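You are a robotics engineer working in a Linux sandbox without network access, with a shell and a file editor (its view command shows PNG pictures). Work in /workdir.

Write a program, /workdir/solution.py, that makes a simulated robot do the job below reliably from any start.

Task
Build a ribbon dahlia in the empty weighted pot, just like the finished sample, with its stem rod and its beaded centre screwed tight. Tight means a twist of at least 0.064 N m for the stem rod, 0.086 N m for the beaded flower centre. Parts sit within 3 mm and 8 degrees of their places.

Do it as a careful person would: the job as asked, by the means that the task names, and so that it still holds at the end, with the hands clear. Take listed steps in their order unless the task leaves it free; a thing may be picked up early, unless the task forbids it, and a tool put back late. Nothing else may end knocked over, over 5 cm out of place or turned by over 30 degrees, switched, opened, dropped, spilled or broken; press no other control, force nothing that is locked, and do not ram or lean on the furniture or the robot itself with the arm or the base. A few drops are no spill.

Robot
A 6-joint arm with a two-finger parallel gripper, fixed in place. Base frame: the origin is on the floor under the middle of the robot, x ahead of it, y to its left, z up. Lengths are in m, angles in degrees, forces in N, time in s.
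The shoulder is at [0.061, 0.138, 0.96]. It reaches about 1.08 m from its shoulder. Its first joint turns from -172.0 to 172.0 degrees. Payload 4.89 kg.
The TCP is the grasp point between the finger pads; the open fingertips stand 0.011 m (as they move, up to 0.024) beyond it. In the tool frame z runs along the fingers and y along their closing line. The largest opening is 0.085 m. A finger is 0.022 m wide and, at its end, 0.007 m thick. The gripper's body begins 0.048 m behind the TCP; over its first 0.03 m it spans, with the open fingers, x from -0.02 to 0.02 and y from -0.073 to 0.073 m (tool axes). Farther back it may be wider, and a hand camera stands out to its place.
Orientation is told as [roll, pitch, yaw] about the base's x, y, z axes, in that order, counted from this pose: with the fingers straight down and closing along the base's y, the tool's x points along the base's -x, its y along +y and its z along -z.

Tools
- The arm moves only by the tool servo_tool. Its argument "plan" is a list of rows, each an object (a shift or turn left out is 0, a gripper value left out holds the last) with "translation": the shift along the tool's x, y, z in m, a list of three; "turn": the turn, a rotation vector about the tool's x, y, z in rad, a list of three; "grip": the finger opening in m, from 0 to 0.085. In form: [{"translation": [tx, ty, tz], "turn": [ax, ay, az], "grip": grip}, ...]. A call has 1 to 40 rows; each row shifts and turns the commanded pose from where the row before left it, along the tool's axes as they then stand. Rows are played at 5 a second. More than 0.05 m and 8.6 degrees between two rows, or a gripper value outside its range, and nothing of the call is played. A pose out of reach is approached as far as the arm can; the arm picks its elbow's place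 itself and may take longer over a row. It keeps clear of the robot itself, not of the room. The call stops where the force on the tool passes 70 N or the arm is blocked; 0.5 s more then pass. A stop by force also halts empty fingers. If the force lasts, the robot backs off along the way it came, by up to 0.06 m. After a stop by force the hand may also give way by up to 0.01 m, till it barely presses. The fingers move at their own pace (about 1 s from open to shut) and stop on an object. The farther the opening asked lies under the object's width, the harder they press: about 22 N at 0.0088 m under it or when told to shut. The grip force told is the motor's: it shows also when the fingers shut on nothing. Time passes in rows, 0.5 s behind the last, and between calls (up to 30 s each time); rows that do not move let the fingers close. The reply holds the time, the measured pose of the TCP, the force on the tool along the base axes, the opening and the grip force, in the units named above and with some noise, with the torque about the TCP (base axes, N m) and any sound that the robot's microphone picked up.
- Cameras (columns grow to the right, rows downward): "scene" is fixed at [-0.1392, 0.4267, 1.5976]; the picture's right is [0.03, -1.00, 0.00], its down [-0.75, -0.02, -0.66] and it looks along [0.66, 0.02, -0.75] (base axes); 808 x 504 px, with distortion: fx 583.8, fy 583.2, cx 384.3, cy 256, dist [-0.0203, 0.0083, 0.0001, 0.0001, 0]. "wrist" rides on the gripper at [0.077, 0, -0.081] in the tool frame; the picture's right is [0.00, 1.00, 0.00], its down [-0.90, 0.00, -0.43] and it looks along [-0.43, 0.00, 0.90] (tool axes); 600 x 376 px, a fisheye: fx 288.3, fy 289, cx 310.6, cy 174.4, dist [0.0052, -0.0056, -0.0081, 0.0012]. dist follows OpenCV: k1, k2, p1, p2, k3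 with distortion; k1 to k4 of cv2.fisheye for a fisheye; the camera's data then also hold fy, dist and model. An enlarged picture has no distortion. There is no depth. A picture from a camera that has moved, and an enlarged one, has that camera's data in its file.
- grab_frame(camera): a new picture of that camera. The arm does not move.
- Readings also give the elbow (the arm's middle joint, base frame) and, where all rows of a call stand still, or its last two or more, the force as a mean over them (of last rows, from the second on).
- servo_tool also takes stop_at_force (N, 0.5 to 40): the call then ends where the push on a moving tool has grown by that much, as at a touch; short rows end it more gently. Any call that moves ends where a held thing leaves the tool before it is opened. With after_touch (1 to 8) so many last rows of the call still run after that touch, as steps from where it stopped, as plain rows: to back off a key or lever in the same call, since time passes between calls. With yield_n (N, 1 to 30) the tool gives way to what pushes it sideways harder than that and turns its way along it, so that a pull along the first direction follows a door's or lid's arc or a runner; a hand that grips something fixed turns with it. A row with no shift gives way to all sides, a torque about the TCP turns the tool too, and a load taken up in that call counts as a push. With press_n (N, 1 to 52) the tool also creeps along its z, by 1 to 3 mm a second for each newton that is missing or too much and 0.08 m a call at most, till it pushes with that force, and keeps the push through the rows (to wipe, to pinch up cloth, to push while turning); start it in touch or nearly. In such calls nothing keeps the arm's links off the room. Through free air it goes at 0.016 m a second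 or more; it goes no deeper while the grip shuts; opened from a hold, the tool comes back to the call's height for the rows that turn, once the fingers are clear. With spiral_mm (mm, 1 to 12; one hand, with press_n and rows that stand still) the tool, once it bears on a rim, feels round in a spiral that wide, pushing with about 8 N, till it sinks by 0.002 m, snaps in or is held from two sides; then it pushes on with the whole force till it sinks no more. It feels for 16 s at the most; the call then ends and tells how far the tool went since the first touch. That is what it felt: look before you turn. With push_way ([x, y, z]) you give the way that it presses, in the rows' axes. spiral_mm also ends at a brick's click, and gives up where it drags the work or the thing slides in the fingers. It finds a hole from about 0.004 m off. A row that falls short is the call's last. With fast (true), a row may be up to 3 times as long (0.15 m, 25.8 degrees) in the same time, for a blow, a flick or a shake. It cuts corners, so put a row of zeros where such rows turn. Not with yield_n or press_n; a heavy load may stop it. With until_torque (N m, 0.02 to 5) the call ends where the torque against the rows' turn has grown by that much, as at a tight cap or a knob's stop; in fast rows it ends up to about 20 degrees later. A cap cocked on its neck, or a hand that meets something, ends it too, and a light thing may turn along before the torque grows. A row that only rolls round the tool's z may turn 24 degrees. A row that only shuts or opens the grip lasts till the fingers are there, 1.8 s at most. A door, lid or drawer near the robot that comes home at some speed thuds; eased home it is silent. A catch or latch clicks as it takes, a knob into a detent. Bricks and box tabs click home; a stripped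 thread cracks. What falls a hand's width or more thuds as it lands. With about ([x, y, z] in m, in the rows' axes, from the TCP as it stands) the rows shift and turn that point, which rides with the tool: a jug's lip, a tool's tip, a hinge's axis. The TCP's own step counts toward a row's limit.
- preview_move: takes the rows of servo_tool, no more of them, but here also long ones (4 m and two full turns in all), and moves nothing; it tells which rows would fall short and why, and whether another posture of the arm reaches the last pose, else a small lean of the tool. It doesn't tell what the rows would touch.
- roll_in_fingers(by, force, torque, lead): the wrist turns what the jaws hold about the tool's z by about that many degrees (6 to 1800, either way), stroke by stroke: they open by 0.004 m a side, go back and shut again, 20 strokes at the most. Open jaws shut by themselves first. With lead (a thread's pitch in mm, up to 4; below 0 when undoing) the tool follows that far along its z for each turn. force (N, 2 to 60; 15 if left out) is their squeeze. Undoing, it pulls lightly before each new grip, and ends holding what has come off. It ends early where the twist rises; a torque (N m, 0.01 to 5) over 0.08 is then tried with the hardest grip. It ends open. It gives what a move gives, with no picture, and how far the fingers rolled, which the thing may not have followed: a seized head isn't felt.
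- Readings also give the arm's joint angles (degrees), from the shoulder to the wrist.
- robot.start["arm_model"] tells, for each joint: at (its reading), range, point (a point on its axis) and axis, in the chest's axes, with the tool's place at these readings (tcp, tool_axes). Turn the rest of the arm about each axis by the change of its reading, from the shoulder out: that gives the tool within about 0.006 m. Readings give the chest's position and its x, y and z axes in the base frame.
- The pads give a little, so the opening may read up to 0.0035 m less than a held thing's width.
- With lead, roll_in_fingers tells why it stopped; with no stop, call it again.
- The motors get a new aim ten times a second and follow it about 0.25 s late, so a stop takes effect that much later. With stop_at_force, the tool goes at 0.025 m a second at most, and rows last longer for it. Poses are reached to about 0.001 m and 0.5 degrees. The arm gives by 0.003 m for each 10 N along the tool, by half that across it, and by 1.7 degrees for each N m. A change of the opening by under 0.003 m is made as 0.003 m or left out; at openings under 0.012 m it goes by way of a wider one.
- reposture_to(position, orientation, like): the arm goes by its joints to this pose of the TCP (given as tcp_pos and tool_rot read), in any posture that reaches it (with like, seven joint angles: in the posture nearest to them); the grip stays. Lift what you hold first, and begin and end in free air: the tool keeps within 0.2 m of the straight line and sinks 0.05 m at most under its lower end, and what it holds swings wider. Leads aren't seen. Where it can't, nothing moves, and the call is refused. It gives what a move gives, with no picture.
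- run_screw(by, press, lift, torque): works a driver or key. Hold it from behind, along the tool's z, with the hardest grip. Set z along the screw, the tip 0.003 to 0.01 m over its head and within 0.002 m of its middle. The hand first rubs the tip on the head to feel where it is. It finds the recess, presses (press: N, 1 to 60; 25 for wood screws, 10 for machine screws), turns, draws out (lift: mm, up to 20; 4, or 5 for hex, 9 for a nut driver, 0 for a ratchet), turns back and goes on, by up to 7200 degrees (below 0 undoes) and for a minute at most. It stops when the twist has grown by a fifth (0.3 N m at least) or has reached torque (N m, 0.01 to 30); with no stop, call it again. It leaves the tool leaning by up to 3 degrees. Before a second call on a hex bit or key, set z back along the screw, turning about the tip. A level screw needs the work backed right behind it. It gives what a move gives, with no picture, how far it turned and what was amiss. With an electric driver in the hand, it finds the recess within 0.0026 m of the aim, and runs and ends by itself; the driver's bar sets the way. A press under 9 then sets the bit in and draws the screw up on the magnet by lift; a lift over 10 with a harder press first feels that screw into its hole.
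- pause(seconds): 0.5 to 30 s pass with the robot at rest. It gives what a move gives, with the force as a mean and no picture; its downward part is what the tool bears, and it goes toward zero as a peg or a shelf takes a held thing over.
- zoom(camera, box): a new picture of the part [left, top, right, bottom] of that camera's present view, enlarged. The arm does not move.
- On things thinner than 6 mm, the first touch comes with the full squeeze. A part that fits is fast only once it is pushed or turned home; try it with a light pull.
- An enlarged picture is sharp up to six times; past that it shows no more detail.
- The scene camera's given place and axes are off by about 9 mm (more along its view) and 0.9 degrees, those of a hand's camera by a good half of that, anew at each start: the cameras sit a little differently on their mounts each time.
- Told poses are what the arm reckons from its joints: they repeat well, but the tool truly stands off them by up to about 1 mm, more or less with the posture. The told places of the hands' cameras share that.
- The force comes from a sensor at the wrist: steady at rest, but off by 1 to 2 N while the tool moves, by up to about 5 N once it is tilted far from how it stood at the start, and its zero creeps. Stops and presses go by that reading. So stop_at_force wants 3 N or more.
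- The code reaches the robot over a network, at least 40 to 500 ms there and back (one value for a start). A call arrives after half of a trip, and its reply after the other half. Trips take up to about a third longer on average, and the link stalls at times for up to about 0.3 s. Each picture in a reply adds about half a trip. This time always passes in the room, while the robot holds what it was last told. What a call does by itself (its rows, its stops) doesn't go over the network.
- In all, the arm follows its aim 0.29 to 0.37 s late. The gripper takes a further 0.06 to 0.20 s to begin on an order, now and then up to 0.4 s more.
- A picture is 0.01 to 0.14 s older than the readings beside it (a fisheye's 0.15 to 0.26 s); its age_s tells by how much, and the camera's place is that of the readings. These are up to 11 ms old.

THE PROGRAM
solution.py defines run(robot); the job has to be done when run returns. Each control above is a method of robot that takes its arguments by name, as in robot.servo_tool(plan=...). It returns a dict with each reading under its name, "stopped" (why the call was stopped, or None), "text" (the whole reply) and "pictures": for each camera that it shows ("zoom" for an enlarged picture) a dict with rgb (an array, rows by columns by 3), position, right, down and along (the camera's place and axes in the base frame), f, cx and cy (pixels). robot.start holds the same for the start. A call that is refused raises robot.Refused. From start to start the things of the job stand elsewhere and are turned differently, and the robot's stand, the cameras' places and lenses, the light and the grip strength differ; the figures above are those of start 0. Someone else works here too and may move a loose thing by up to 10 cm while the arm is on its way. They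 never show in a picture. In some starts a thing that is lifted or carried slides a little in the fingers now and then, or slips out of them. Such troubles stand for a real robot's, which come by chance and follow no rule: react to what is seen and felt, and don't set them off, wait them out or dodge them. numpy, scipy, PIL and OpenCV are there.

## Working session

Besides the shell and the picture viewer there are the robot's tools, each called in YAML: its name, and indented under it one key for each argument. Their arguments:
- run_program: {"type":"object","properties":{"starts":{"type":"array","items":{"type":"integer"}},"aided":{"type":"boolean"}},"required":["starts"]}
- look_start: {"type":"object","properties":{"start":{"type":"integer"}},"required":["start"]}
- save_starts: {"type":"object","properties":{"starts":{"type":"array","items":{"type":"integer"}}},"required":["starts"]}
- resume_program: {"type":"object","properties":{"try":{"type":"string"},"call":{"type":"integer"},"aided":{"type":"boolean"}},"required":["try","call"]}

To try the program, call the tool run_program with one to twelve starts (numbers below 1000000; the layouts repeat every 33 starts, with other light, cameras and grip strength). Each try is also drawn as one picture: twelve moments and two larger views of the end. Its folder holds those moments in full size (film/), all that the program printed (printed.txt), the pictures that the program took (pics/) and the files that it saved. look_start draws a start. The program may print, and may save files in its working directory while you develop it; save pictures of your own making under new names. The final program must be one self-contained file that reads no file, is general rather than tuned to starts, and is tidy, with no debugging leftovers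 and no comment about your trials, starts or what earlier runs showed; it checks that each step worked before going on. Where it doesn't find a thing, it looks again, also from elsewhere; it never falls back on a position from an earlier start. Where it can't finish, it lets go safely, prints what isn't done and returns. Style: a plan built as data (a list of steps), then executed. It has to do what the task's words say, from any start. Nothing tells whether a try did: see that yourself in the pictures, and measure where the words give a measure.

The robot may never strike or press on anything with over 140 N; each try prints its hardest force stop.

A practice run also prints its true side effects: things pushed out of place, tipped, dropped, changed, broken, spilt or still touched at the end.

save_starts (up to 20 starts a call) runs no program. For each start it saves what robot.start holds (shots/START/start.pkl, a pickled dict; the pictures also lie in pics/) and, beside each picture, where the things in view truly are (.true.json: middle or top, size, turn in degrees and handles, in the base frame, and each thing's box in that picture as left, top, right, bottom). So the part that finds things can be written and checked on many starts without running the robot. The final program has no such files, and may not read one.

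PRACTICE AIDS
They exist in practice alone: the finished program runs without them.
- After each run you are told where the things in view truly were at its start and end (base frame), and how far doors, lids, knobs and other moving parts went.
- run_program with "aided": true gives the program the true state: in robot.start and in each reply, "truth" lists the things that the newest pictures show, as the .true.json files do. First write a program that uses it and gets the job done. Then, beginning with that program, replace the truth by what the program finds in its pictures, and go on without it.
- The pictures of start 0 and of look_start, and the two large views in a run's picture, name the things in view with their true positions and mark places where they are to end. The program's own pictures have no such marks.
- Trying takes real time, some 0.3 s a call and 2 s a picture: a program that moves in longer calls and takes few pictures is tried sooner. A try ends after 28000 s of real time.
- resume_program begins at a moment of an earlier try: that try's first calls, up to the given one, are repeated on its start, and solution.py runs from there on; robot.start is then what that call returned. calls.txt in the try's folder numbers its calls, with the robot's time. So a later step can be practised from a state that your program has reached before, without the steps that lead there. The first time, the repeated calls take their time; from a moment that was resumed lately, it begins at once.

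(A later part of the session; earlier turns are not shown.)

```bash
cd /workdir && cat src/h_bench.py src/g_parts.py
```

```text
# --------------------------------------------------------------------------- finding things

SURVEYS = ((0.63, (-30, -10, 10, 30)), (0.56, (-44, -22, 0, 22, 44)), (0.45, (-90, -60, -30, 0, 30, 60, 90)))
SURVEY_BOX = (170, 0, 450, 280)
# Views of the pot's insert: turn, outward lean, sideways lean, and the insert's place in the tool frame.
MOUNT_VIEWS = ((0, 0, 0, (0, 0, 0.14)), (-55, 0, 0, (0, 0.04, 0.13)), (-110, 0, 0, (0, 0, 0.06)),
               (0, 5, 22, (0, 0, 0.09)), (0, 0, 0, (0, 0, 0.05)), (55, 0, 0, (0, -0.04, 0.13)),
               (110, 0, 0, (0, 0, 0.06)), (0, 5, -22, (0, 0, 0.09)), (0, 28, 0, (0, 0, 0.09)))
MAY_MOVE, WORK_AREA = 0.12, 0.62
GOOD_SUPPORT, CLEAR_MATCH = 0.6, 0.5


@dataclass(frozen=True)
class Sighting:
    """A part on the bench, and the colours round it."""
    placed: Placed
    colours: ColourMap

    @property
    def fallen(self):
        return self.placed.tilt > 70


def distinct(spots):
    """The places of scored spots, the best first, without those that repeat a better one."""
    places = []
    for _, place in sorted(spots, key=lambda spot: spot[0]):
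        if all(norm(level(place - other)) > 0.025 for other in places):
            places.append(place)
    return places


def pots_in(view, middle, span, errors=(0.0,)):
    """Scored places near a point where a picture shows a pot's rim, for some errors of the camera's height."""
    maps = [ColourMap(view, exposures=exposures) for exposures in (OVEREXPOSURES[:1], OVEREXPOSURES)]
    return [(misfit, place - error * UP) for colours, error in product(maps, errors)
            for misfit, place in colours.spots("clay", POT_SHARES, middle + error * UP, span)]


class Bench:
    """Finds the pot, the sample and the parts with the hand camera."""

    def __init__(self, robot, arm, camera, space):
        self.arm, self.camera, self.space = arm, camera, space
        self.height, self.pot, self.cast = BENCH_GUESS, None, None
        self.views, self.leads = [], {}
        self.bearing = self.bearing_of_petals([View(picture) for picture in robot.start["pictures"].values()])

    def bearing_of_petals(self, views):
        """Where, seen from the robot, some pictures show purple and pink on the bench."""
        bearings, radii = np.meshgrid(np.arange(-150, 151, 0.5), np.arange(0.3, 1.1, 0.005))
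        grid = level(SHOULDER) + radii[..., None] * np.stack(
            [np.cos(np.radians(bearings)), np.sin(np.radians(bearings)), 0 * bearings], axis=-1)
        grid[..., 2] = self.part_level
        maps = [ColourMap(view) for view in views]
        found = [bearings[sum((colours.shows(colour, grid)[0] for colours in maps), 0 * bearings) > 0.9]
                 for colour in ("purple", "pink")]
        middles = [np.median(some) for some in found if len(some) > 10]
        return float(np.mean(middles)) if middles else heading(self.arm.pose.p)

    @property
    def part_level(self):
        return self.height + BOARD + 0.011

    def survey(self, attempt):
        """Takes pictures of the whole bench; later attempts look from other and more places."""
        radius, offsets = SURVEYS[min(attempt, len(SURVEYS) - 1)]
        if bearing_of(self.arm.pose.p) > self.bearing:
            offsets = offsets[::-1]
        self.views = []
        for offset in offsets:
            bearing = self.bearing + offset
            place = level(SHOULDER) + radius * toward(bearing) + (self.height + 0.47) * UP
            with suppress(Trouble):
                self.space.travel(Pose(place, facing(bearing, 10)))
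            self.views += [self.camera.wide(), self.camera.zoom(SURVEY_BOX)]
        self.cast = np.median([unit(grey_of(view.rgb)) for view in self.views[1::2]], axis=0)

    def surveyed(self):
        """Colour maps of the survey, each with the middle of the bench that it shows."""
        for view in self.views:
            view = View(view.picture, view.tool, self.camera.mount)
            yield ColourMap(view), level(view.eye) + 0.25 * unit(level(view.axes[:, 2]))

    def spot_pots(self):
        """Notes the sample as an obstacle; returns the places where the other pot may stand."""
        top, surveyed = self.height + POT_HEIGHT, list(self.surveyed())
        ours, others = [], []
        for place in distinct([spot for colours, middle in surveyed
                               for spot in pots_in(colours.view, middle + top * UP, 0.42)]):
            if self.pot is None:
                green = max(colours.bands("green", Placed(place, UP))[:7].mean() for colours, _ in surveyed)
                (ours if green < 0.02 else others).append(place)
            else:
                (ours if norm(place - self.pot) < MAY_MOVE else others).append(place)
        for place in others[:1]:
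            self.space.put("sample", place, (FLOWER_RADIUS + 0.01, 0.0, top + FLOWER_HEIGHT))
        return ours

    def spot_parts(self, kind, colours, middle, span):
        """Scored places in one picture where a part of this kind may lie."""
        rivals = [other for other in KINDS if other.colour == kind.colour]
        spots = []
        for misfit, place in colours.spots(kind.colour, kind.shares, level(middle) + self.part_level * UP, span):
            if (norm(level(place - SHOULDER)) < 1.08 and (self.pot is None or norm(place - self.pot) < WORK_AREA)
                    and not self.space.hides(colours.view.eye, place, ("flower",) if kind is ROD else ())):
                fits = {other: colours.misfit(other.colour, other.shares, Placed(place, UP)) for other in rivals}
                board = colours.bands("board", Placed(place, UP))[BANDS[:-1] > 0.7 * kind.radius][:3].mean()
                spots.append((misfit + fits[kind] - min(fits.values()) + max(0.0, 0.2 - 1.5 * board), place))
        return spots

    def leads_for(self, kind):
        """Where the survey shows parts of a kind, the likeliest first."""
        if kind not in self.leads:
            self.leads[kind] = distinct([spot for colours, middle in self.surveyed()
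                                         for spot in self.spot_parts(kind, colours, middle, 0.42)])[:5]
        return self.leads[kind]

    def lost(self, kind, point):
        """Notes that a part fell at a point, so that it is looked for under that point first."""
        self.leads_for(kind).insert(0, level(point) + self.part_level * UP)

    def look_at(self, target, distance, turned=0.0):
        self.space.travel(self.space.best(viewpoints(target, distance, turned), FULL_OPENING), FULL_OPENING)

    def measure_mount(self, place):
        """Finds the pot's insert near a place, and from many sides the camera's true mount."""
        self.look_at(place, 0.14)
        spots = pots_in(self.camera.wide(), place, MAY_MOVE + POT_RADIUS, (-0.012, 0.0, 0.012))
        start = insert = next((spot for spot in distinct(spots) if norm(spot - place) < MAY_MOVE), place)
        outward, sightings, misses = heading(start), [], 0
        for turned, lean, sideways, local in MOUNT_VIEWS:
            poses = [placing(np.array(local), insert, turn(toward(outward), sideways)
                             @ turn(toward(outward + 90), -lean - more) @ facing(outward + turned))
                     for more in (0, 5, 10, 15, 20)]
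            poses = [pose for pose in poses if self.space.fits(pose, FULL_OPENING, room=0.02)]
            if not poses:
                continue
            self.space.travel(poses[0])
            view, guess = self.camera.close_up(insert, 0.035), Placed(insert, UP)
            placed, support = locate([view], INSERT, [guess], 0.022, near_to(guess, 0.02, 0.5))
            if support > GOOD_SUPPORT + 0.05:
                sightings.append((view, view.pixels(placed.top)))
                self.camera.mount, insert, scatter = measured_mount(sightings, start)
            else:
                misses += 1
            if misses > 2:
                break
        if len(sightings) < 6 or scatter > 0.0003:
            self.camera.mount = np.zeros(6)
            raise Trouble("the views of the pot's insert do not agree")
        self.pot, self.height = insert, insert[2] - POT_HEIGHT
        self.space.floor = self.height + LOW_THINGS
        self.space.put("flower", insert, (POT_RADIUS, 0.0, insert[2]))

    def two_views(self, target, distance, points, margin, sides):
        views = []
        for turned in sides:
            self.look_at(target, distance, turned)
            views.append(self.camera.close_up(points, margin))
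        return views

    def inspect_lying_rod(self, place, eye, sides):
        """The exact place and axis of a fallen rod whose foot shows at a spot, or None."""
        feet = [place + (place - eye) * (self.height + ground + FOOT_RADIUS - place[2]) / (place - eye)[2]
                for ground in (0.0, BOARD, POT_HEIGHT)]
        guesses = [Placed(foot + 0.007 * toward(way), toward(way)) for foot, way in product(feet, range(0, 360, 6))]
        foot, support = locate(self.two_views(place + 0.173 * UP, 0.06, feet, 0.06, sides),
                               lying_rod(0.04), guesses, 0.02)
        if support < GOOD_SUPPORT - 0.15 or abs(foot.tilt - 90) > 20:
            return None
        ends = [foot.top, foot.below(-FOOT_DEPTH)]
        along = wrap(bearing_of(foot.axis) - heading(place), 180)
        views = self.two_views(np.mean(ends, axis=0) + 0.19 * UP, 0.06, ends, 0.025, (along - 50, along + 50))
        guesses = [Placed(foot.top, axis) for axis in axes_round(unit(level(foot.axis)), 18, 1.2)
                   if abs(wrap(bearing_of(axis) - bearing_of(foot.axis))) < 9]
        foot, support = locate(views, lying_rod(0.15), guesses, 0.002, near_to(foot, 0.001, 10))
        return Placed(foot.below(-FOOT_DEPTH), foot.axis) if support > GOOD_SUPPORT - 0.15 else None

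    def inspect(self, kind, place, colours, sides):
        """The exact place and axis of a part of this kind at a spot, or None."""
        top = place + (kind.height - 0.011) * UP
        if kind is ROD:
            views = self.two_views(top, 0.06, [top, place], 0.022, sides)
            guesses = [Placed(top, UP)]
        else:
            views = self.two_views(place, 0.085, place, 0.03, sides)
            guesses = [Placed(top, axis) for axis in axes_round(UP, 66, 11)
                       if kind.shape.sides or all(angle_between(axis, view.eye - top) < 68 for view in views)]
            guesses.append(Placed(top - BOARD * UP, UP))
        placed, support = locate(views, kind.shape, guesses, 0.02)
        if kind is ROD and support < GOOD_SUPPORT:
            return self.inspect_lying_rod(place, colours.view.eye, sides)
        if kind in (SLEEVE, CENTRE) and (support < GOOD_SUPPORT or placed.tilt > 20):
            guesses = [Placed(place + 0.011 * toward(way) - lower * UP, toward(way))
                       for way, lower in product(range(0, 360, 12), (0.0, BOARD))]
            lying, fit = locate(views, kind.on_side, guesses, 0.02)
            if fit > GOOD_SUPPORT - 0.05 and abs(lying.tilt - 90) < 20 and 0 < lying.top[2] - self.height < 0.05:
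                return lying
            if kind is CENTRE:  # a ball cannot rest half over
                return None
        if support < GOOD_SUPPORT or not 0.008 < placed.top[2] - self.height < kind.height + 0.045:
            return None
        if kind is not ROD:
            plane = Placed(placed.below(0.003), placed.axis)
            fits = {other: colours.misfit(other.colour, other.shares, plane)
                    for other in KINDS if other.colour == kind.colour}
            if fits[kind] > min(0.55, min(fits.values()) + 0.05):
                return None
        return Placed(placed.top, UP) if placed.tilt < {ROD: 1.5, CENTRE: 7.0}.get(kind, 4.0) else placed

    def spot_near(self, kind, lead, rejected):
        """The likeliest place of a part near a lead, with the colours round it, or None."""
        spots = []
        for enlarged in (False, True):  # an enlarged picture is less washed out in strong light
            colours = ColourMap(self.camera.close_up(lead, MAY_MOVE) if enlarged else self.camera.wide(), self.cast)
            spots += [(misfit + norm(place - lead), place, colours)
                      for misfit, place in self.spot_parts(kind, colours, lead, MAY_MOVE + kind.radius)
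                      if all(norm(place - other) > 0.015 for other in rejected)]
            if any(score < CLEAR_MATCH for score, _, _ in spots):
                break
        return min(spots, key=lambda spot: spot[0])[1:] if spots else None

    def search_near(self, kind, lead, sides, rejected):
        """A sighting of a part of this kind at a place or as far from it as it may have moved, or None."""
        for _ in range(2):
            self.look_at(lead + (0.173 if kind is ROD else 0.0) * UP, 0.06 if kind is ROD else 0.085, sides[0])
            spot = self.spot_near(kind, lead, rejected)
            if not spot:
                break
            place, colours = spot
            placed = self.inspect(kind, place, colours, sides)
            if placed:
                return Sighting(placed, colours)
            rejected.append(place)
        return None

    def find(self, kind, attempt):
        """Looks for a part where it was last seen, then round there, then over the whole bench."""
        sides = ((-35, 35), (-55, 10), (-10, 55))[attempt % 3]
        for surveys in range(len(SURVEYS) + 1):
            if surveys:
                self.arm.grip(FULL_OPENING)
                self.survey(surveys - 1)
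                self.leads = {}
            leads, rejected = self.leads_for(kind), []
            while leads:
                with suppress(Trouble):
                    sighting = self.search_near(kind, leads[0], sides, rejected)
                    if sighting:
                        leads[0] = level(sighting.placed.below(kind.height)) + self.part_level * UP
                        if kind is ROD:
                            self.space.put("rod", leads[0], (ROD_RADIUS, 0.0, sighting.placed.top[2]))
                        return sighting
                leads.pop(0)
        raise Trouble(f"no {kind.name} is to be seen")

# --------------------------------------------------------------------------- the parts

@dataclass(frozen=True)
class Kind:
    """A kind of part: how it looks and how the fingers take it."""
    name: str
    colour: str
    shares: tuple      # of its colour, in the BANDS round its axis
    shape: Shape
    height: float      # of its hub
    radius: float      # over its petals or leaves
    widths: tuple      # least and greatest finger opening when it is held
    bearing: float     # how far under its top the middle line of the pads crosses its axis
    depth: float       # how far under its top the fingertips may come
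    on_side: Shape = None  # the edges of a slim part that has fallen over

    @property
    def opening(self):
        return min(FULL_OPENING, self.widths[1] + (0.006 if self.widths[1] < 0.02 else 0.011))

    @property
    def is_wide(self):
        """Whether the fingers take it by its petals."""
        return self.widths[0] > 0.03

    @property
    def in_fingers(self):
        """The edges that show between the fingers, and how far under the top they begin."""
        if self.shape is ROD_SHAPE:
            return FOOT, FOOT_DEPTH
        return replace(self.shape, sides=(), rims=self.shape.rims and (*self.shape.rims, CHAMFER)), 0.0

    @property
    def on_pot(self):
        """The edges that show when it is in its place."""
        if self.shape is ROD_SHAPE or not self.shape.rims:
            return self.shape
        return Shape(rims=(self.shape.rims[0], CHAMFER), shown=115.0)

    def offset(self, lean):
        """How far toward the lower corner of leaning fingertips a short hub is taken."""
        return float(np.clip(0.0003 * lean, -0.0045, 0.0045)) if self.depth < 0.009 and not self.is_wide else 0.0

    def overlap(self, lean):
        """How far the fingertips reach past the bearing point when they lean against the axis."""
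        corner = (FINGER_HALF_WIDTH - abs(self.offset(lean))) * abs(np.sin(np.radians(lean)))
        return (self.depth - self.bearing - corner) / np.cos(np.radians(lean))

    def grasp(self, placed, yaw, lean):
        """The pose that takes the part; yaw and lean count from the part's own axis."""
        R = rotation(swing(UP, placed.axis)) @ facing(yaw, lean)
        pad = fingertip(np.mean(self.widths)) - self.overlap(lean)
        return placing([self.offset(lean), 0, pad], placed.below(self.bearing), R)

    def bulk(self, placed):
        """Points round the room that the part takes up."""
        first, second = across(placed.axis)
        rim = [self.radius * (np.cos(a) * first + np.sin(a) * second) for a in np.arange(12) * np.pi / 6]
        depths = np.linspace(0, self.height, 2 + int(self.height / 0.03))
        return np.array([placed.below(depth) + offset for depth in depths for offset in rim])


def hub(radius, shown):
    """A tube whose outside shows down to some depth."""
    return Shape(rims=((radius, 0.0002), (0.00322, 0.0007)), arcs=((radius, shown),),
                 sides=((radius, 0.002, shown - 0.001),))


def ring(name, colour, outer_shares, *sizes):
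    return Kind(f"{name} petal ring", colour, (0, 0.15, 0.8, 1, *outer_shares), hub(0.00798, 0.0107),
                0.013, *sizes)


def stem(length, base):
    """The rod's tip and shaft, down to the top of a hub of some radius."""
    cuts = np.linspace(0.001, length - 0.006, 2 + int(length / 0.05))
    rims = ((0.0019, 0.0), (base, length)) + (() if base == FOOT_RADIUS else ((CHAMFER[0], length),))
    return Shape(rims=rims, arcs=((ROD_RADIUS, 0.0083),), shown=180.0 if base == FOOT_RADIUS else 125.0,
                 sides=tuple((ROD_RADIUS, *ends) for ends in zip(cuts, cuts[1:])), grain=0.0006)


def lying_rod(length, depth=0.0):
    """The foot of a fallen rod, which begins at a depth, and some length of the shaft."""
    end, cuts = depth + ROD_STANDS - FOOT_DEPTH, depth - np.linspace(length, 0.004, 2 + int(length / 0.05))
    return Shape(arcs=((FOOT_RADIUS, depth), (FOOT_RADIUS, end)), grain=0.0006,
                 sides=((FOOT_RADIUS, depth, end), *((ROD_RADIUS, *ends) for ends in zip(cuts, cuts[1:]))))


BENCH_GUESS, BOARD, LOW_THINGS = 0.76, 0.018, 0.062
POT_RADIUS, POT_HEIGHT, POT_SHARES = 0.053, 0.052, (0, 0, 0, 0, 0, 0, 0, 0.03, 0.68, 0.17, 0.02)
INSERT = Shape(rims=((0.008, 0.0), (0.004, 0.0)))
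FLOWER_RADIUS, FLOWER_HEIGHT = 0.068, 0.198
CHAMFER = (0.004, 0.0001)
PITCH, THREAD = 0.001, 0.006
FULL_TURNS = 360 * THREAD / PITCH
ROD_RADIUS, ROD_STANDS, FOOT_RADIUS, FOOT_DEPTH = 0.003, 0.176, 0.0093, 0.162
ROD_SHAPE = replace(stem(FOOT_DEPTH, FOOT_RADIUS), arcs=((FOOT_RADIUS, ROD_STANDS),), grain=0.0007)
FOOT = Shape(rims=((FOOT_RADIUS, 0.0),), arcs=((FOOT_RADIUS, ROD_STANDS - FOOT_DEPTH),),
             sides=((ROD_RADIUS, -0.03, -0.008),), shown=150.0, grain=0.0007)
ROD_BALANCE = 0.126  # how far from its tip the rod balances
HUB_WIDTHS = (0.0125, 0.0175)
LEAF_OUT, LEAF_WIDTH, LEAF_ROOM = 0.032, 0.024, 0.06

ROD = Kind("stem rod", "yellow", (1, 0.75, 0.22, 0, 0, 0), ROD_SHAPE,
           0.184, FOOT_RADIUS, (0.003, 0.009), 0.016, 0.034, lying_rod(0.06, FOOT_DEPTH))
ROD_BY_FOOT = replace(ROD, widths=(0.015, 0.022), bearing=0.166, depth=0.175)
SLEEVE = Kind("stem sleeve", "green", (0.93, 0.7, 0.2, 0.02, 0, 0), hub(0.00646, 0.0216),
              0.022, 0.0065, (0.0095, 0.0155), 0.0, 0.014,
              Shape(arcs=((0.00646, 0.0), (0.00646, 0.022)), sides=((0.00646, 0.001, 0.021),)))
COLLAR = Kind("leaf collar", "green", (0.9, 0.87, 0.5, 0.38, 0.34, 0.29, 0.22, 0.16), hub(0.00696, 0.0136),
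              0.014, 0.052, (0.0105, 0.0165), 0.0, 0.008)
CALYX = Kind("calyx", "green", (0.85, 1, 1, 0.9, 0.45, 0.02, 0), Shape(rims=hub(0.00796, 0.0).rims),
             0.015, 0.024, (0.036, 0.05), 0.001, 0.011)
LARGEST = ring("largest", "purple", (1, 1, 1, 1, 0.8, 0.21, 0), 0.066, HUB_WIDTHS, 0.0, 0.0074)
LARGE = ring("large", "purple", (1, 1, 1, 0.95, 0.39, 0.02, 0), 0.057, HUB_WIDTHS, 0.0, 0.007)
MEDIUM = ring("medium", "pink", (1, 1, 0.98, 0.53, 0.06, 0), 0.047, HUB_WIDTHS, 0.0, 0.006)
SMALL = ring("small", "pink", (1, 0.98, 0.5, 0.05, 0), 0.038, (0.062, 0.079), -0.007, 0.007)
SMALLEST = replace(ring("smallest", "beige", (), 0.0265, (0.043, 0.056), -0.005, 0.009),
                   shares=(0.5, 0.45, 0.95, 1, 0.85, 0.28, 0.02, 0.01))
CENTRE = Kind("beaded centre", "yellow", (1, 1, 0.82, 0.12, 0, 0),
              Shape(balls=((0.0121, 0.0115),), arcs=((0.009, 0.028),), grain=0.0009),
              0.028, 0.0125, (0.02, 0.027), 0.0115, 0.0185,
              Shape(arcs=((0.009, 0.028), (0.009, 0.0185)), sides=((0.009, 0.019, 0.0275), (0.0118, 0.008, 0.015)),
                    grain=0.0005))
KINDS = (ROD, SLEEVE, COLLAR, CALYX, LARGEST, LARGE, MEDIUM, SMALL, SMALLEST, CENTRE)
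```

```bash
cd /workdir && cat src/j_job.py src/k_plan.py
```

```text
# --------------------------------------------------------------------------- the job

HOVER = 0.015       # a part's lower end waits this far over what it goes on
MAX_SLIDE = 0.072   # how far a part may slide down the rod by itself
SNUG = 0.05         # N m; a twist above this means that a thread has reached its seat
BODY_STEPS = ((PALM, 0.0255), (0.08, 0.06))  # how far behind the TCP the hand widens, and the rod's room there
HOPS = [np.zeros(3)] + [radius * toward(bearing) for radius, bearings in
                        ((0.0024, range(0, 360, 60)), (0.0042, range(30, 360, 60))) for bearing in bearings]


def leaves_of(colours, collar):
    """The way that a collar's leaves point: where their outline holds the most green."""
    along, side = (grid.reshape(-1, 1, 1) for grid in np.meshgrid(np.linspace(-0.95, 0.95, 24), np.linspace(-1, 1, 7)))
    out, aside = 0.008 * np.sign(along) + 0.044 * along, 0.011 * side * np.abs(np.sin(np.pi * along)) ** 0.7
    first, second = across(collar.axis)
    angle = np.radians(np.arange(180))[:, None]
    ways = np.cos(angle) * first + np.sin(angle) * second
    green, _ = colours.shows(COLLAR.colour, collar.below(0.006) + out * ways + aside * np.cross(collar.axis, ways))
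    return ways[np.argmax(ndimage.gaussian_filter1d(green.sum(axis=0), 3, mode="wrap"))]


class Builder:
    """The steps of the job. Each checks its result and raises Trouble where that is wrong."""

    def __init__(self, robot):
        self.arm = Arm(robot)
        self.camera = HandCamera(robot, self.arm)
        self.space = Space(self.arm, BENCH_GUESS + LOW_THINGS)
        self.bench = Bench(robot, self.arm, self.camera, self.space)
        self.hand = Hand(self.arm, self.camera, self.space, self.bench)
        self.attempt = 0
        self.stack = []          # the kinds that are on the pot, from the rod upward
        self.released = False    # whether a part was let go on the rod and is still to be checked
        self.leaves = None       # the bearing that the next collar's leaves are to have
        self.held_leaves = None  # the way that a held collar's leaves point, in the tool's axes
        self.wound = 0.0         # how far the newest screwed part has been turned

    # ----- where things are on the pot

    @property
    def tip(self):
        return self.bench.pot + ROD_STANDS * UP

    @property
    def seat(self):
        """The top of the highest part on the rod."""
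        return self.tip + (sum(kind.height for kind in self.stack[1:]) - FOOT_DEPTH) * UP

    def screwed(self, kind):
        """Where the rod or the centre stands, as far as it has been screwed down."""
        rest = max(0.0, THREAD - PITCH * self.wound / 360)
        return Placed(self.tip + (rest + (0.0 if kind is not CENTRE else CENTRE.height - 0.009)) * UP, UP)

    def note_flower(self, middle=None):
        """Takes the pot to stand under a point, and keeps the arm clear of what is on it."""
        if middle is not None:
            self.bench.pot = level(middle) + self.bench.pot[2] * UP
        cylinders, bottom = [(POT_RADIUS, 0.0, self.bench.pot[2])], self.tip[2] - FOOT_DEPTH
        for kind in self.stack:
            if kind is ROD:
                cylinders.append((ROD_RADIUS, 0.0, self.tip[2] + THREAD))
            else:
                cylinders.append((kind.radius, bottom, bottom + max(kind.height + THREAD, 0.024)))
                bottom += kind.height
        self.space.put("flower", self.bench.pot, *cylinders)

    def see_on_pot(self, kind, top):
        """Looks from two sides at a part on the pot; returns how far over its place it sits."""
        target = self.tip + max(0.0, top[2] - self.tip[2]) * UP
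        points, guess = [top, top - kind.height * UP], Placed(top, UP)
        for sides in ((-35, 35), (-75, 75)):
            views = self.bench.two_views(target, 0.05, points, 0.018, sides)
            placed, support = locate(views, kind.on_pot, [guess], 0.01, near_to(guess, 0.01, 0.3))
            if support > GOOD_SUPPORT - (0.2 if kind in (ROD, CENTRE) else 0.0):
                self.note_flower(placed.top)
                return placed.top[2] - top[2]
        raise PotMoved(f"the {kind.name} is not to be seen in its place")

    def see_leaves(self):
        """The bearing of the leaves of a collar that is the highest part on the rod."""
        return bearing_of(leaves_of(ColourMap(self.camera.wide(), self.bench.cast), Placed(self.seat, UP)))

    # ----- bringing a part to the pot

    def mouth(self, kind):
        """Where a part's lower end meets what it goes on."""
        return self.bench.pot if kind is ROD else self.tip

    def way_down(self, kind, held):
        """How far under its mouth a part's lower end is lowered in the fingers."""
        if kind in (ROD, CENTRE):
            return 0.007
        depth = self.tip[2] - self.seat[2] - 0.009
        for behind, half_width in BODY_STEPS:
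            room = (held.top[2] + behind) / -held.axis[2]
            if held.below(-room)[0] > -half_width:
                depth = min(depth, kind.height + room - 0.007)
        return max(kind.height, depth)

    def yaws(self, kind, held, leaves=None, spare=0.0):
        """The yaws at which the hand can lower a part into its place, the best first."""
        mouth, outward = self.mouth(kind), heading(self.bench.pot)
        if leaves is not None:
            wanted = self.leaves - bearing_of(uprighting(held.axis, 0.0) @ leaves)
            yaws = sorted((outward + wrap(wanted + half - outward) for half in (0, 180)),
                          key=lambda yaw: abs(yaw - outward))
        elif kind in (ROD, CENTRE):
            yaws = outward + np.arange(140, -141, -10)
        else:
            yaws = outward + np.array(sorted(range(-150, 151, 15), key=abs))
        for yaw in yaws:
            ends = [self.hand.pose_for(mouth + rise * UP, yaw, kind, held)
                    for rise in (HOVER + 0.004, -self.way_down(kind, held))]
            if all(self.space.fits(pose, kind.opening, ("flower",), 0.012, spare) for pose in ends):
                yield yaw

    def find_ready(self, kind):
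        """Finds a part, and shifts a fallen one until it can be taken to its place."""
        for _ in range(4):
            sighting = self.bench.find(kind, self.attempt)
            if not sighting.fallen or (kind is ROD and self.hand.slanting_grasp(sighting.placed)):
                return sighting
            self.hand.shift_fallen(kind, sighting)
        raise Trouble(f"the {kind.name} does not stay as it is set down")

    def fetch(self, kind):
        """Finds a part and takes it up, unless the fingers hold it already."""
        if self.hand.kind and self.hand.origin.fallen:
            self.hand.put_back()
        if self.hand.kind is kind:
            return
        sighting = self.find_ready(kind)
        leaves = None
        if kind is COLLAR:
            leaves = leaves_of(sighting.colours, sighting.placed)
            if COLLAR not in self.stack:
                self.leaves = bearing_of(leaves)

        def usable(held, pose):
            if kind in (ROD, CENTRE):
                return len(list(islice(self.yaws(kind, held, spare=0.006), 9))) == 9
            slide = self.tip[2] - self.seat[2] - self.way_down(kind, held)
            return ((slide < MAX_SLIDE or self.attempt > 1)
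                    and any(True for _ in self.yaws(kind, held, None if leaves is None else leaves @ pose.R, 0.006)))

        if sighting.fallen:
            self.hand.take(kind, sighting, self.hand.slanting_grasp(sighting.placed), 0.003)
        else:
            pose, lean = self.hand.choose_grasp(kind, sighting, usable, self.attempt)
            self.hand.take(kind, sighting, pose, max(0.0015, kind.overlap(lean) - 0.004))
        self.held_leaves = None if leaves is None else leaves @ self.hand.gripped.R
        self.hand.lift()

    def sight_mouth(self, yaw):
        """Holds the part beside the pot, and measures where the pot stands now."""
        kind, hand = self.hand.kind, self.hand
        mouth = self.mouth(kind)
        if kind is ROD:
            shape, points = INSERT, [mouth]
        else:
            base = FOOT_RADIUS if self.stack[-1] is ROD else self.stack[-1].shape.rims[0][0]
            shape, points = stem(mouth[2] - self.seat[2], base), [mouth, self.seat]

        def belief(placed):
            return np.concatenate([(placed.top - mouth) / [0.005, 0.005, 0.00002],
                                   (placed.axis - UP) / np.radians(0.05)])

        near_side = np.sign(toward(yaw + 90) @ (self.arm.pose.p - mouth)) or 1.0
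        for first in (near_side, -near_side):
            poses = []
            for side, lean in product((first, -first), (0, 5, 10, 15, 20)):
                bottom = mouth + side * (1.3 * kind.radius + 0.035) * toward(yaw + 90) + 0.025 * UP
                R = turn(toward(heading(mouth) + 90), -lean) @ uprighting(hand.held.axis, yaw)
                poses.append(placing(hand.held.below(kind.height), bottom, R))
            self.space.travel(self.space.best(poses, self.arm.width, room=0.01))
            placed, support = locate([self.camera.close_up(points, 0.018)], shape, [Placed(mouth, UP)], 0.01, belief)
            if support > GOOD_SUPPORT - 0.18:
                return self.note_flower(placed.top)
        raise PotMoved("the pot is not where it was")

    def line_up(self):
        """Holds the part's lower end just over its mouth, going by how it sits in the fingers."""
        hand, arm, kind = self.hand, self.arm, self.hand.kind
        yaw = next(self.yaws(kind, hand.held, self.held_leaves), None)
        if yaw is None:
            hand.put_back()
            raise Trouble(f"the arm cannot hold the {kind.name} over the pot in this grip")
        self.sight_mouth(yaw)
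        over = self.mouth(kind) + HOVER * UP
        self.space.travel(hand.pose_for(over, yaw))
        for _ in range(3):
            moved = hand.check_hold()
            arm.settle(hand.pose_for(over, yaw), hand.held.below(kind.height))
            if moved < 0.003:
                break

    def depth(self):
        """How far under its mouth the held part's lower end is."""
        kind = self.hand.kind
        return self.mouth(kind)[2] - self.arm.pose.to_world(self.hand.held.below(kind.height))[2]

    def at_depth(self, depth):
        return self.arm.aim.shifted((self.arm.pose.p[2] - self.arm.aim.p[2] + self.depth() - depth) * UP)

    def press(self, free, force, most):
        """Presses the gripped part down with about this force; returns how far the hand went for it."""
        arm, sunk = self.arm, 0.0
        while sunk < most:
            missing = force - arm.load_since(free, self.bench.pot)[0]
            if missing < 1.0:
                break
            step = float(np.clip(0.0003 * missing, 0.001, 0.003))
            arm.move(arm.aim.shifted(-step * UP))
            sunk += step
        return sunk

    def side_push(self, free):
        return level(self.arm.pose.R @ (self.arm.wrench - free)[0])

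    def ease(self, free):
        """Gives way to the rod, a millimetre at a time, until it no longer pushes the held part aside."""
        arm, before = self.arm, np.zeros(3)
        for _ in range(5):
            arm.feel()
            aside = self.side_push(free)
            if norm(aside) < 0.7 or aside @ before < 0:
                break
            arm.move(arm.aim.shifted(0.001 * unit(aside)))
            before = aside

    def feel_for_rod(self, free):
        """Presses the held part on the rod's tip, a little aside each time; tells whether it went on."""
        arm, hand = self.arm, self.hand
        over, hops = self.at_depth(-0.003), list(HOPS)
        for _ in range(7):
            hop = hops.pop(0)
            if hop.any():
                arm.move(self.at_depth(-0.003))
                arm.settle(over.shifted(hop), hand.held.below(hand.kind.height))
            if arm.follow(line(arm.aim, self.at_depth(0.009), step=0.005), touch=4.0):
                for _ in range(2):
                    self.press(free, 8.0, 0.009 - self.depth())
                    arm.feel()
            if self.depth() > 0.006:
                return True
            aside = self.side_push(free)
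            hint = 0.001 * aside / max(norm(aside), 1.0)
            hops.sort(key=lambda other: norm(other - hint))
        return False

    def withdraw(self):
        """Rises straight up until the fingers and what they hold are over the flower."""
        arm = self.arm
        lowest = arm.aim.to_world(np.vstack([self.space.load, [0, 0, 0.03]]))[:, 2].min()
        top = self.screwed(CENTRE).top[2] if CENTRE in self.stack else self.mouth(self.hand.kind)[2]
        if lowest < top + 0.01:
            arm.move(arm.aim.shifted((top + 0.012 - lowest) * UP), step=0.02)

    # ----- turning

    def turn_held(self, free, angle):
        """Turns the gripped part clockwise about the pot's axis; returns the twist against that."""
        self.arm.follow(arc(self.arm.aim, self.bench.pot, -angle))
        self.wound += angle
        return self.arm.load_since(free, self.bench.pot)[1]

    def swing_to(self, yaw):
        """Turns the open hand round the pot's axis."""
        self.arm.follow(arc(self.arm.aim, self.bench.pot, yaw - lean_and_yaw(self.arm.aim)[1]))

    def holds_fast(self, free):
        """Eases the push on the gripped part, and tries it with a light pull."""
        arm = self.arm
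        for _ in range(8):
            arm.move(arm.aim.shifted(0.001 * UP))
            if arm.load_since(free, self.bench.pot)[0] < -3.0:
                arm.feel()
                if arm.load_since(free, self.bench.pot)[0] < -2.0:
                    arm.move(arm.aim.shifted(-0.001 * UP))
                    return True
        return False

    def sweep(self, kind, leans, widest):
        """The lean, first yaw and angle of the longest turning stroke round a part on the pot."""
        placed, outward, strokes = self.screwed(kind), heading(self.bench.pot), []
        for lean in leans:
            free = [self.space.fits(kind.grasp(placed, outward + turned, lean), kind.opening, but=("flower",),
                                    room=0.015) for turned in range(-widest, widest + 1, 10)]
            for run, in ndimage.find_objects(ndimage.label(free)[0]):
                strokes.append((lean, outward - widest + 10 * (run.stop - 1), 10 * (run.stop - run.start - 1)))
        lean, yaw, angle = max(strokes, key=lambda stroke: stroke[2] - 2 * stroke[0], default=(0, 0, 0))
        if angle < 20:
            raise Trouble(f"the arm cannot turn the {kind.name}")
        return lean, yaw, angle

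    def screw(self, kind, leans, widest, push, stroke, most):
        """Grips a part on the pot for one stroke after another; tells whether a stroke called it done."""
        arm = self.arm
        lean, yaw, angle = self.sweep(kind, leans, widest)
        middle = kind.grasp(self.screwed(kind), yaw - angle / 2, lean)
        self.space.travel(middle.backed(0.055), kind.opening)
        if arm.probe(middle) > 0.003:
            raise Trouble(f"the fingers met something before they were round the {kind.name}")
        done = False
        for _ in range(int(np.ceil(most / angle))):
            self.swing_to(yaw)
            arm.settle(kind.grasp(self.screwed(kind), yaw, lean))
            free = arm.feel()
            arm.grip(0.0)
            if not kind.widths[0] <= arm.width <= kind.widths[1]:
                arm.grip(kind.opening)
                raise Trouble(f"the fingers did not close on the {kind.name}")
            sunk = self.press(free, push, 0.008)
            done = stroke(free, angle)
            arm.follow([arm.aim.shifted(sunk * UP), kind.opening])
            if done:
                break
        self.swing_to(yaw - angle / 2)
        arm.move(arm.aim.backed(0.055), step=0.02)
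        return done

    def nudge_leaf(self, bearing):
        """Narrows the fingers round a leaf of the highest collar, which turns it to their bearing."""
        arm, depth = self.arm, 0.07
        poses = [placing([0, 0, fingertip(LEAF_WIDTH)], self.seat - LEAF_OUT * toward(yaw) - 0.011 * UP,
                         facing(yaw, lean)) for lean in (15, 20, 25) for yaw in (bearing, bearing + 180)]
        above = self.space.best([pose.backed(depth) for pose in poses
                                 if self.space.fits(pose, LEAF_ROOM, ("flower",), 0.012)], LEAF_ROOM)
        self.space.travel(above, LEAF_ROOM)
        if arm.probe(above.backed(-depth)) < 0.001:
            arm.follow([LEAF_WIDTH, LEAF_ROOM])
        arm.move(above, step=0.02)

    # ----- the steps

    def find_pot(self):
        bench = self.bench
        bench.pot, bench.leads = None, {}
        bench.survey(self.attempt)
        places = bench.spot_pots()
        if not places:
            raise Trouble("no empty pot is to be seen")
        for place in bench.leads_for(ROD)[:1]:
            self.space.put("rod", place, (0.03, 0.0, bench.height + BOARD + ROD_STANDS))
        bench.measure_mount(places[0])
        bench.spot_pots()
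        bench.leads = {}
        for kind in KINDS:
            bench.leads_for(kind)

    def start_thread(self, kind):
        """Sets the rod or the centre on its thread, and turns it until a light pull shows it fast."""
        arm, hand = self.arm, self.hand
        self.fetch(kind)
        for _ in range(3):
            self.line_up()
            first, angle = lean_and_yaw(arm.aim)[1], 10 * (len(list(self.yaws(kind, hand.held))) - 1)
            free, self.wound = arm.feel(), 0.0
            if arm.probe(self.at_depth(self.way_down(kind, hand.held))):
                with suppress(Trouble):
                    self.press(free, 6.0, 0.006)
                    self.turn_held(free, angle)
                if self.holds_fast(free):
                    hand.let_go()
                    self.stack.append(kind)
                    self.note_flower()
                    self.swing_to(first - angle / 2)
                    arm.move(arm.aim.backed(0.055), step=0.02)
                    return
            self.withdraw()
        raise Trouble(f"the thread of the {kind.name} does not take")

    def screw_down(self, kind, short):
        """Turns the rod or the centre to within some angle of its seat."""
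        def stroke(free, angle):
            self.turn_held(free, min(angle, FULL_TURNS - short - self.wound))
            return self.wound > FULL_TURNS - short - 1

        self.see_on_pot(kind, self.screwed(kind).top)
        self.screw(kind, (0, 5, 10, 15, 20), 140, 5.0, stroke, FULL_TURNS - short - self.wound)
        high = self.see_on_pot(kind, self.screwed(kind).top)
        if high > 0.0025:
            self.wound = min(self.wound, FULL_TURNS) - 360 * (high - 0.001) / PITCH
            raise Trouble(f"the {kind.name} still stands {1000 * high:.1f} mm high")

    def tighten(self, kind, torque):
        """Turns the rod or the centre by small steps until it resists with a torque, or steadily with nearly that."""
        def stroke(free, angle):
            twists = [0.0] * 8
            while angle > 0:
                piece = min(angle, 3.0 if twists[-1] > SNUG else 8.0)
                twists.append(self.turn_held(free, piece))
                angle -= piece
                if min(twists[-2:]) >= torque or np.mean(twists[-8:]) >= 0.85 * torque:
                    return True
            return False

        if self.attempt:
            self.see_on_pot(kind, self.screwed(kind).top)
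        grip, leans, widest = (ROD_BY_FOOT, (35,), 60) if kind is ROD else (kind, (0, 5, 10, 15, 20), 140)
        if not self.screw(grip, leans, widest, 11.0, stroke, 500):
            raise Trouble(f"the {kind.name} does not come tight")

    def thread_on(self, kind):
        """Lowers a part down the rod as far as the hand can, and lets it go."""
        self.fetch(kind)
        self.line_up()
        free = self.arm.feel()
        if not self.feel_for_rod(free):
            raise Trouble(f"the {kind.name} does not go on the rod")
        wanted = self.way_down(kind, self.hand.held)
        for _ in range(3):
            self.ease(free)
            if self.arm.probe(self.at_depth(wanted), touch=7.0) < 0.003:
                break
        if self.depth() < min(wanted - 0.007, kind.height):
            raise Trouble(f"the {kind.name} sticks on the rod")
        self.ease(free)
        self.hand.let_go()
        self.released = True
        self.withdraw()

    def slide_on(self, kind):
        """Threads a part on the rod, and looks that it has slid to its seat."""
        if not self.released:
            self.thread_on(kind)
        try:
            high = self.see_on_pot(kind, self.seat + kind.height * UP)
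        except PotMoved:
            under = self.stack[-1]
            high = self.see_on_pot(under, self.tip if under is ROD else self.seat) - kind.height
        self.released = high > 0.003
        if high > 0.003:
            raise Trouble(f"the {kind.name} sits {1000 * high:.1f} mm over its place")
        if high < -0.003:
            self.bench.lost(kind, self.bench.pot)
            raise Trouble(f"the {kind.name} is not on the rod")
        self.stack.append(kind)
        self.note_flower()
        if kind is COLLAR and self.stack.count(COLLAR) == 1:
            self.leaves = self.see_leaves() + 90

    def cross_leaves(self):
        """Turns the upper collar until its leaves cross the lower ones."""
        if self.attempt:
            self.see_on_pot(COLLAR, self.seat)
        for _ in range(5):
            off = wrap(self.see_leaves() - self.leaves, 180)
            if abs(off) <= 5:
                return
            self.nudge_leaf(self.leaves + off - np.clip(off, -20, 20))
        raise Trouble("the upper leaves do not come to cross the lower ones")

    def finish(self):
        high = self.see_on_pot(CENTRE, self.screwed(CENTRE).top)
        self.space.travel(self.space.raised(self.arm.aim, self.tip[2] + 0.12, 0.2))
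        if abs(high) > 0.003:
            raise Trouble(f"the {CENTRE.name} sits {1000 * high:.1f} mm off its place")

    def recover(self, trouble):
        """Gets ready for another attempt."""
        arm, hand, bench = self.arm, self.hand, self.bench
        arm.feel(1)
        if not hand.kind and arm.opening == 0.0:
            arm.follow([min(FULL_OPENING, arm.width + 0.01), *line(arm.aim, arm.aim.backed(0.055), step=0.02)])
        at_pot = bench.pot is not None and norm(level(arm.pose.p - bench.pot)) < 0.04
        if hand.kind and hand.is_empty():
            if at_pot and hand.kind not in (ROD, CENTRE):
                self.released = True
            else:
                bench.lost(hand.kind, arm.pose.to_world(hand.held.below(hand.kind.height)))
            hand.let_go()
        if at_pot:
            self.withdraw()
        if isinstance(trouble, PotMoved):
            arm.move(self.space.raised(arm.aim, self.tip[2] + 0.1))
            bench.survey(self.attempt)
            for place in bench.spot_pots()[:1]:
                if norm(place - bench.pot) > 0.008:
                    self.note_flower(place)

    def give_up(self):
        """Puts back what the fingers hold, and takes the hand clear."""
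        if self.hand.kind:
            with suppress(Trouble):
                self.hand.put_back()
        with suppress(Trouble):
            self.space.travel(self.space.raised(self.arm.aim, self.bench.height + 0.35, 0.1))


# --------------------------------------------------------------------------- the plan

@dataclass(frozen=True)
class Step:
    name: str
    action: object
    details: tuple = ()
    vital: bool = True  # whether the later steps depend on it


def sliding(*kinds):
    return [Step(f"slide the {kind.name} on the rod", Builder.slide_on, (kind,)) for kind in kinds]


ATTEMPTS = 5
PLAN = [
    Step("find the empty pot", Builder.find_pot),
    Step("stand the stem rod in the pot", Builder.start_thread, (ROD,)),
    Step("screw the stem rod down", Builder.screw_down, (ROD, 60.0)),
    Step("tighten the stem rod", Builder.tighten, (ROD, 0.13)),
    *sliding(SLEEVE, COLLAR, SLEEVE, COLLAR),
    Step("cross the leaves", Builder.cross_leaves, vital=False),
    *sliding(CALYX, LARGEST, LARGE, MEDIUM, SMALL, SMALLEST),
    Step("set the beaded centre on the rod", Builder.start_thread, (CENTRE,)),
    Step("screw the beaded centre down", Builder.screw_down, (CENTRE, 100.0)),
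    Step("tighten the beaded centre", Builder.tighten, (CENTRE, 0.15)),
    Step("look the flower over and clear the hand", Builder.finish),
]


def carried_out(builder, step):
    """Tries a step a few times; tells whether it worked."""
    for builder.attempt in range(ATTEMPTS):
        try:
            step.action(builder, *step.details)
            return True
        except Trouble as trouble:
            print(f"{step.name}: {trouble}")
            with suppress(Trouble):
                builder.recover(trouble)
    return False


def run(robot):
    builder, undone = Builder(robot), []
    for number, step in enumerate(PLAN):
        if not carried_out(builder, step):
            undone += PLAN[number:] if step.vital else [step]
            if step.vital:
                builder.give_up()
                break
    print("Not done: " + "; ".join(step.name for step in undone) if undone else "The dahlia is built.")
```

```bash
cd /workdir && cat dev/res.py dev/rod_b.py; for n in 5 8 18; do echo == $n; ls runs/052_start$n | head -20; grep -v "^ *call\|servo\|zoom" runs/052_start$n/printed.txt | head -30; done
```

```text
def _builder(robot,pot,mount,sample,stack=(),wound=0.0):
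    b=Builder.__new__(Builder); st=robot.start
    robot.start=dict(st,pictures={}); Builder.__init__(b,robot); robot.start=st
    b.camera.mount=np.array([*np.array(mount[0])*1e-3,*np.radians(mount[1])]); b.camera.wide()
    b.bench.pot=np.array(pot)*1e-3; b.bench.height=b.bench.pot[2]-POT_HEIGHT; b.space.floor=b.bench.height+LOW_THINGS
    b.bench.bearing=bearing_of(b.bench.pot-SHOULDER)+5
    b.space.put('sample',sample,(FLOWER_RADIUS+0.01,0.0,b.bench.pot[2]+FLOWER_HEIGHT))
    b.stack=list(stack); b.wound=wound; b.note_flower(); _T['b']=b
    return b

def _topple(b,kind,turned,tilt=55,shift=(0,0,0),rise=0.012):
    """test helper: lets the part fall over with its top toward outward+turned"""
    b.attempt=0; hand=b.hand
    if not hand.kind: s=b.bench.find(kind,0); hand.take(kind,s,hand.choose_grasp(kind,s,lambda h,p:kind is CENTRE or h.axis[0]<-0.3,0)[0],0.003); hand.lift()
    foot=hand.origin.placed.below(kind.height)+shift; foot[2]=b.bench.height+BOARD+shift[2]
    way=heading(foot)+turned; poses=[]
    for tilt,spin in product((55,48,42),sorted(range(-180,180,15),key=abs)):
        axis=turn(toward(way+90),tilt)@UP
        R=rotation(swing(UP,axis))@uprighting(hand.held.axis,way+spin)
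        poses.append(placing(hand.held.below(kind.height),foot+rise*UP,R))
    pose=next(p for p in poses if b.space.fits(p,kind.opening) and reachable(p.shifted(0.05*UP),0.01) and reachable(p,0.01))
    b.space.travel(pose.shifted(0.05*UP)); b.arm.move(pose,step=0.01)
    hand.let_go(); b.arm.feel(3); b.arm.move(b.arm.aim.backed(0.05)); b.bench.lost(kind,foot)
    b.camera.wide(); print('   toppled',[(t['centre'],t.get('tilt')) for t in _T['truth'] if t['name'].split()[-1]==kind.name.split()[-1]])

def _go_on(b,names,first=1):
    for step in names:
        for b.attempt in range(first,ATTEMPTS):
            try:
                step.action(b,*step.details); break
            except Trouble as t:
                print(step.name,t)
                with suppress(Trouble): b.recover(t)
        else: b.give_up(); print('GAVE UP'); return False
        first=0
    return True

_topple1=_topple
def _topple(b,*a,**k):
    for _ in range(3):
        try: return _topple1(b,*a,**k)
        except Trouble as t: print('helper',t); b.recover(t)

def _rod(): return [(t['centre'],t.get('yaw'),t.get('tilt')) for t in _T['truth'] if 'rod' in t['name']]
def _run(robot):
    b=Builder(robot); _T['b']=b; _go_on(b,PLAN[:1],0); b.attempt=0
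    rng=np.random.default_rng(int(abs(b.bench.pot[0]*1e6))%100000)
    for _ in range(3):
        try: b.fetch(ROD); break
        except Trouble as t: print('helper',t); b.recover(t)
    hand=b.hand; start=hand.origin.placed.below(ROD.height)
    for _ in range(200):
        s=rng.choice([0.0,0.0,rng.uniform(0.1,0.8)]); way=rng.uniform(0,360)
        foot=level(start+s*(b.bench.pot-start))+(0.79 if s==0 else 0.83)*UP
        axis=turn(toward(way+90),rng.uniform(10,16))@UP
        pose=placing(hand.held.below(ROD.height),foot,rotation(swing(UP,axis))@uprighting(hand.held.axis,heading(foot)))
        if b.space.fits(pose,0.03) and reachable(pose,0.005): break
    b.space.travel(pose); b.arm.grip(0.085); hand.holds(None,None); b.arm.feel(4); b.bench.lost(ROD,foot); b.camera.wide()
    print('dropped s %.1f way %.0f'%(s,wrap(way-heading(foot))),_rod())
    if _go_on(b,PLAN[1:2]): print('high %.1f'%(1e3*b.see_on_pot(ROD,b.screwed(ROD).top)),_rod())
== 5
calls.txt
film
film.png
fits0.jpg
fits1.jpg
fits2.jpg
fits3.jpg
fits4.jpg
fits5.jpg
log.pkl
log.txt
pics
printed.txt
solution.py
c53 dropped s 0.8 way -71 [([0.687, 0.631, 0.83], -12.0, 42)]
c375 stand the stem rod in the pot no stem rod is to be seen
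c670 stand the stem rod in the pot no stem rod is to be seen
c968 stand the stem rod in the pot no stem rod is to be seen
c1203 stand the stem rod in the pot no stem rod is to be seen
c1205 GAVE UP
== 8
calls.txt
film
film.png
fits0.jpg
log.pkl
log.txt
pics
printed.txt
solution.py
c53 dropped s 0.7 way 68 [([0.627, 0.688, 0.767], 18.0, 92)]
c76 stand the stem rod in the pot the fingers met something before they were round the stem rod
c100 stand the stem rod in the pot the fingers met something before they were round the stem rod
c120 stand the stem rod in the pot the stem rod is no longer where it was
c142 stand the stem rod in the pot the fingers met something before they were round the stem rod
c144 GAVE UP
== 18
calls.txt
film
film.png
fits0.jpg
log.pkl
log.txt
pics
printed.txt
solution.py
c53 dropped s 0.5 way -72 [([0.779, 0.48, 0.796], 88.0, 99)]
c75 stand the stem rod in the pot the fingers closed to 0 mm, which is not the stem rod
c98 stand the stem rod in the pot the fingers closed to 0 mm, which is not the stem rod
c122 stand the stem rod in the pot the fingers closed to 0 mm, which is not the stem rod
c146 stand the stem rod in the pot the fingers closed to 0 mm, which is not the stem rod
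c148 GAVE UP
```

```bash
cd /workdir && sed -n 1,200p runs/052_start18/log.txt | tail -n +40 | cut -c1-220 | head -60; ls runs/052_start18/pics | tail -30
```

```text
124_zoom.json
124_zoom.png
126_zoom.json
126_zoom.png
129_zoom.json
129_zoom.png
131_zoom.json
131_zoom.png
133_zoom.json
133_zoom.png
136_zoom.json
136_zoom.png
142_zoom.json
142_zoom.png
150_wrist.json
150_wrist.png
152_zoom.json
152_zoom.png
154_zoom.json
154_zoom.png
156_zoom.json
156_zoom.png
158_zoom.json
158_zoom.png
161_zoom.json
161_zoom.png
163_zoom.json
163_zoom.png
168_zoom.json
168_zoom.png
```

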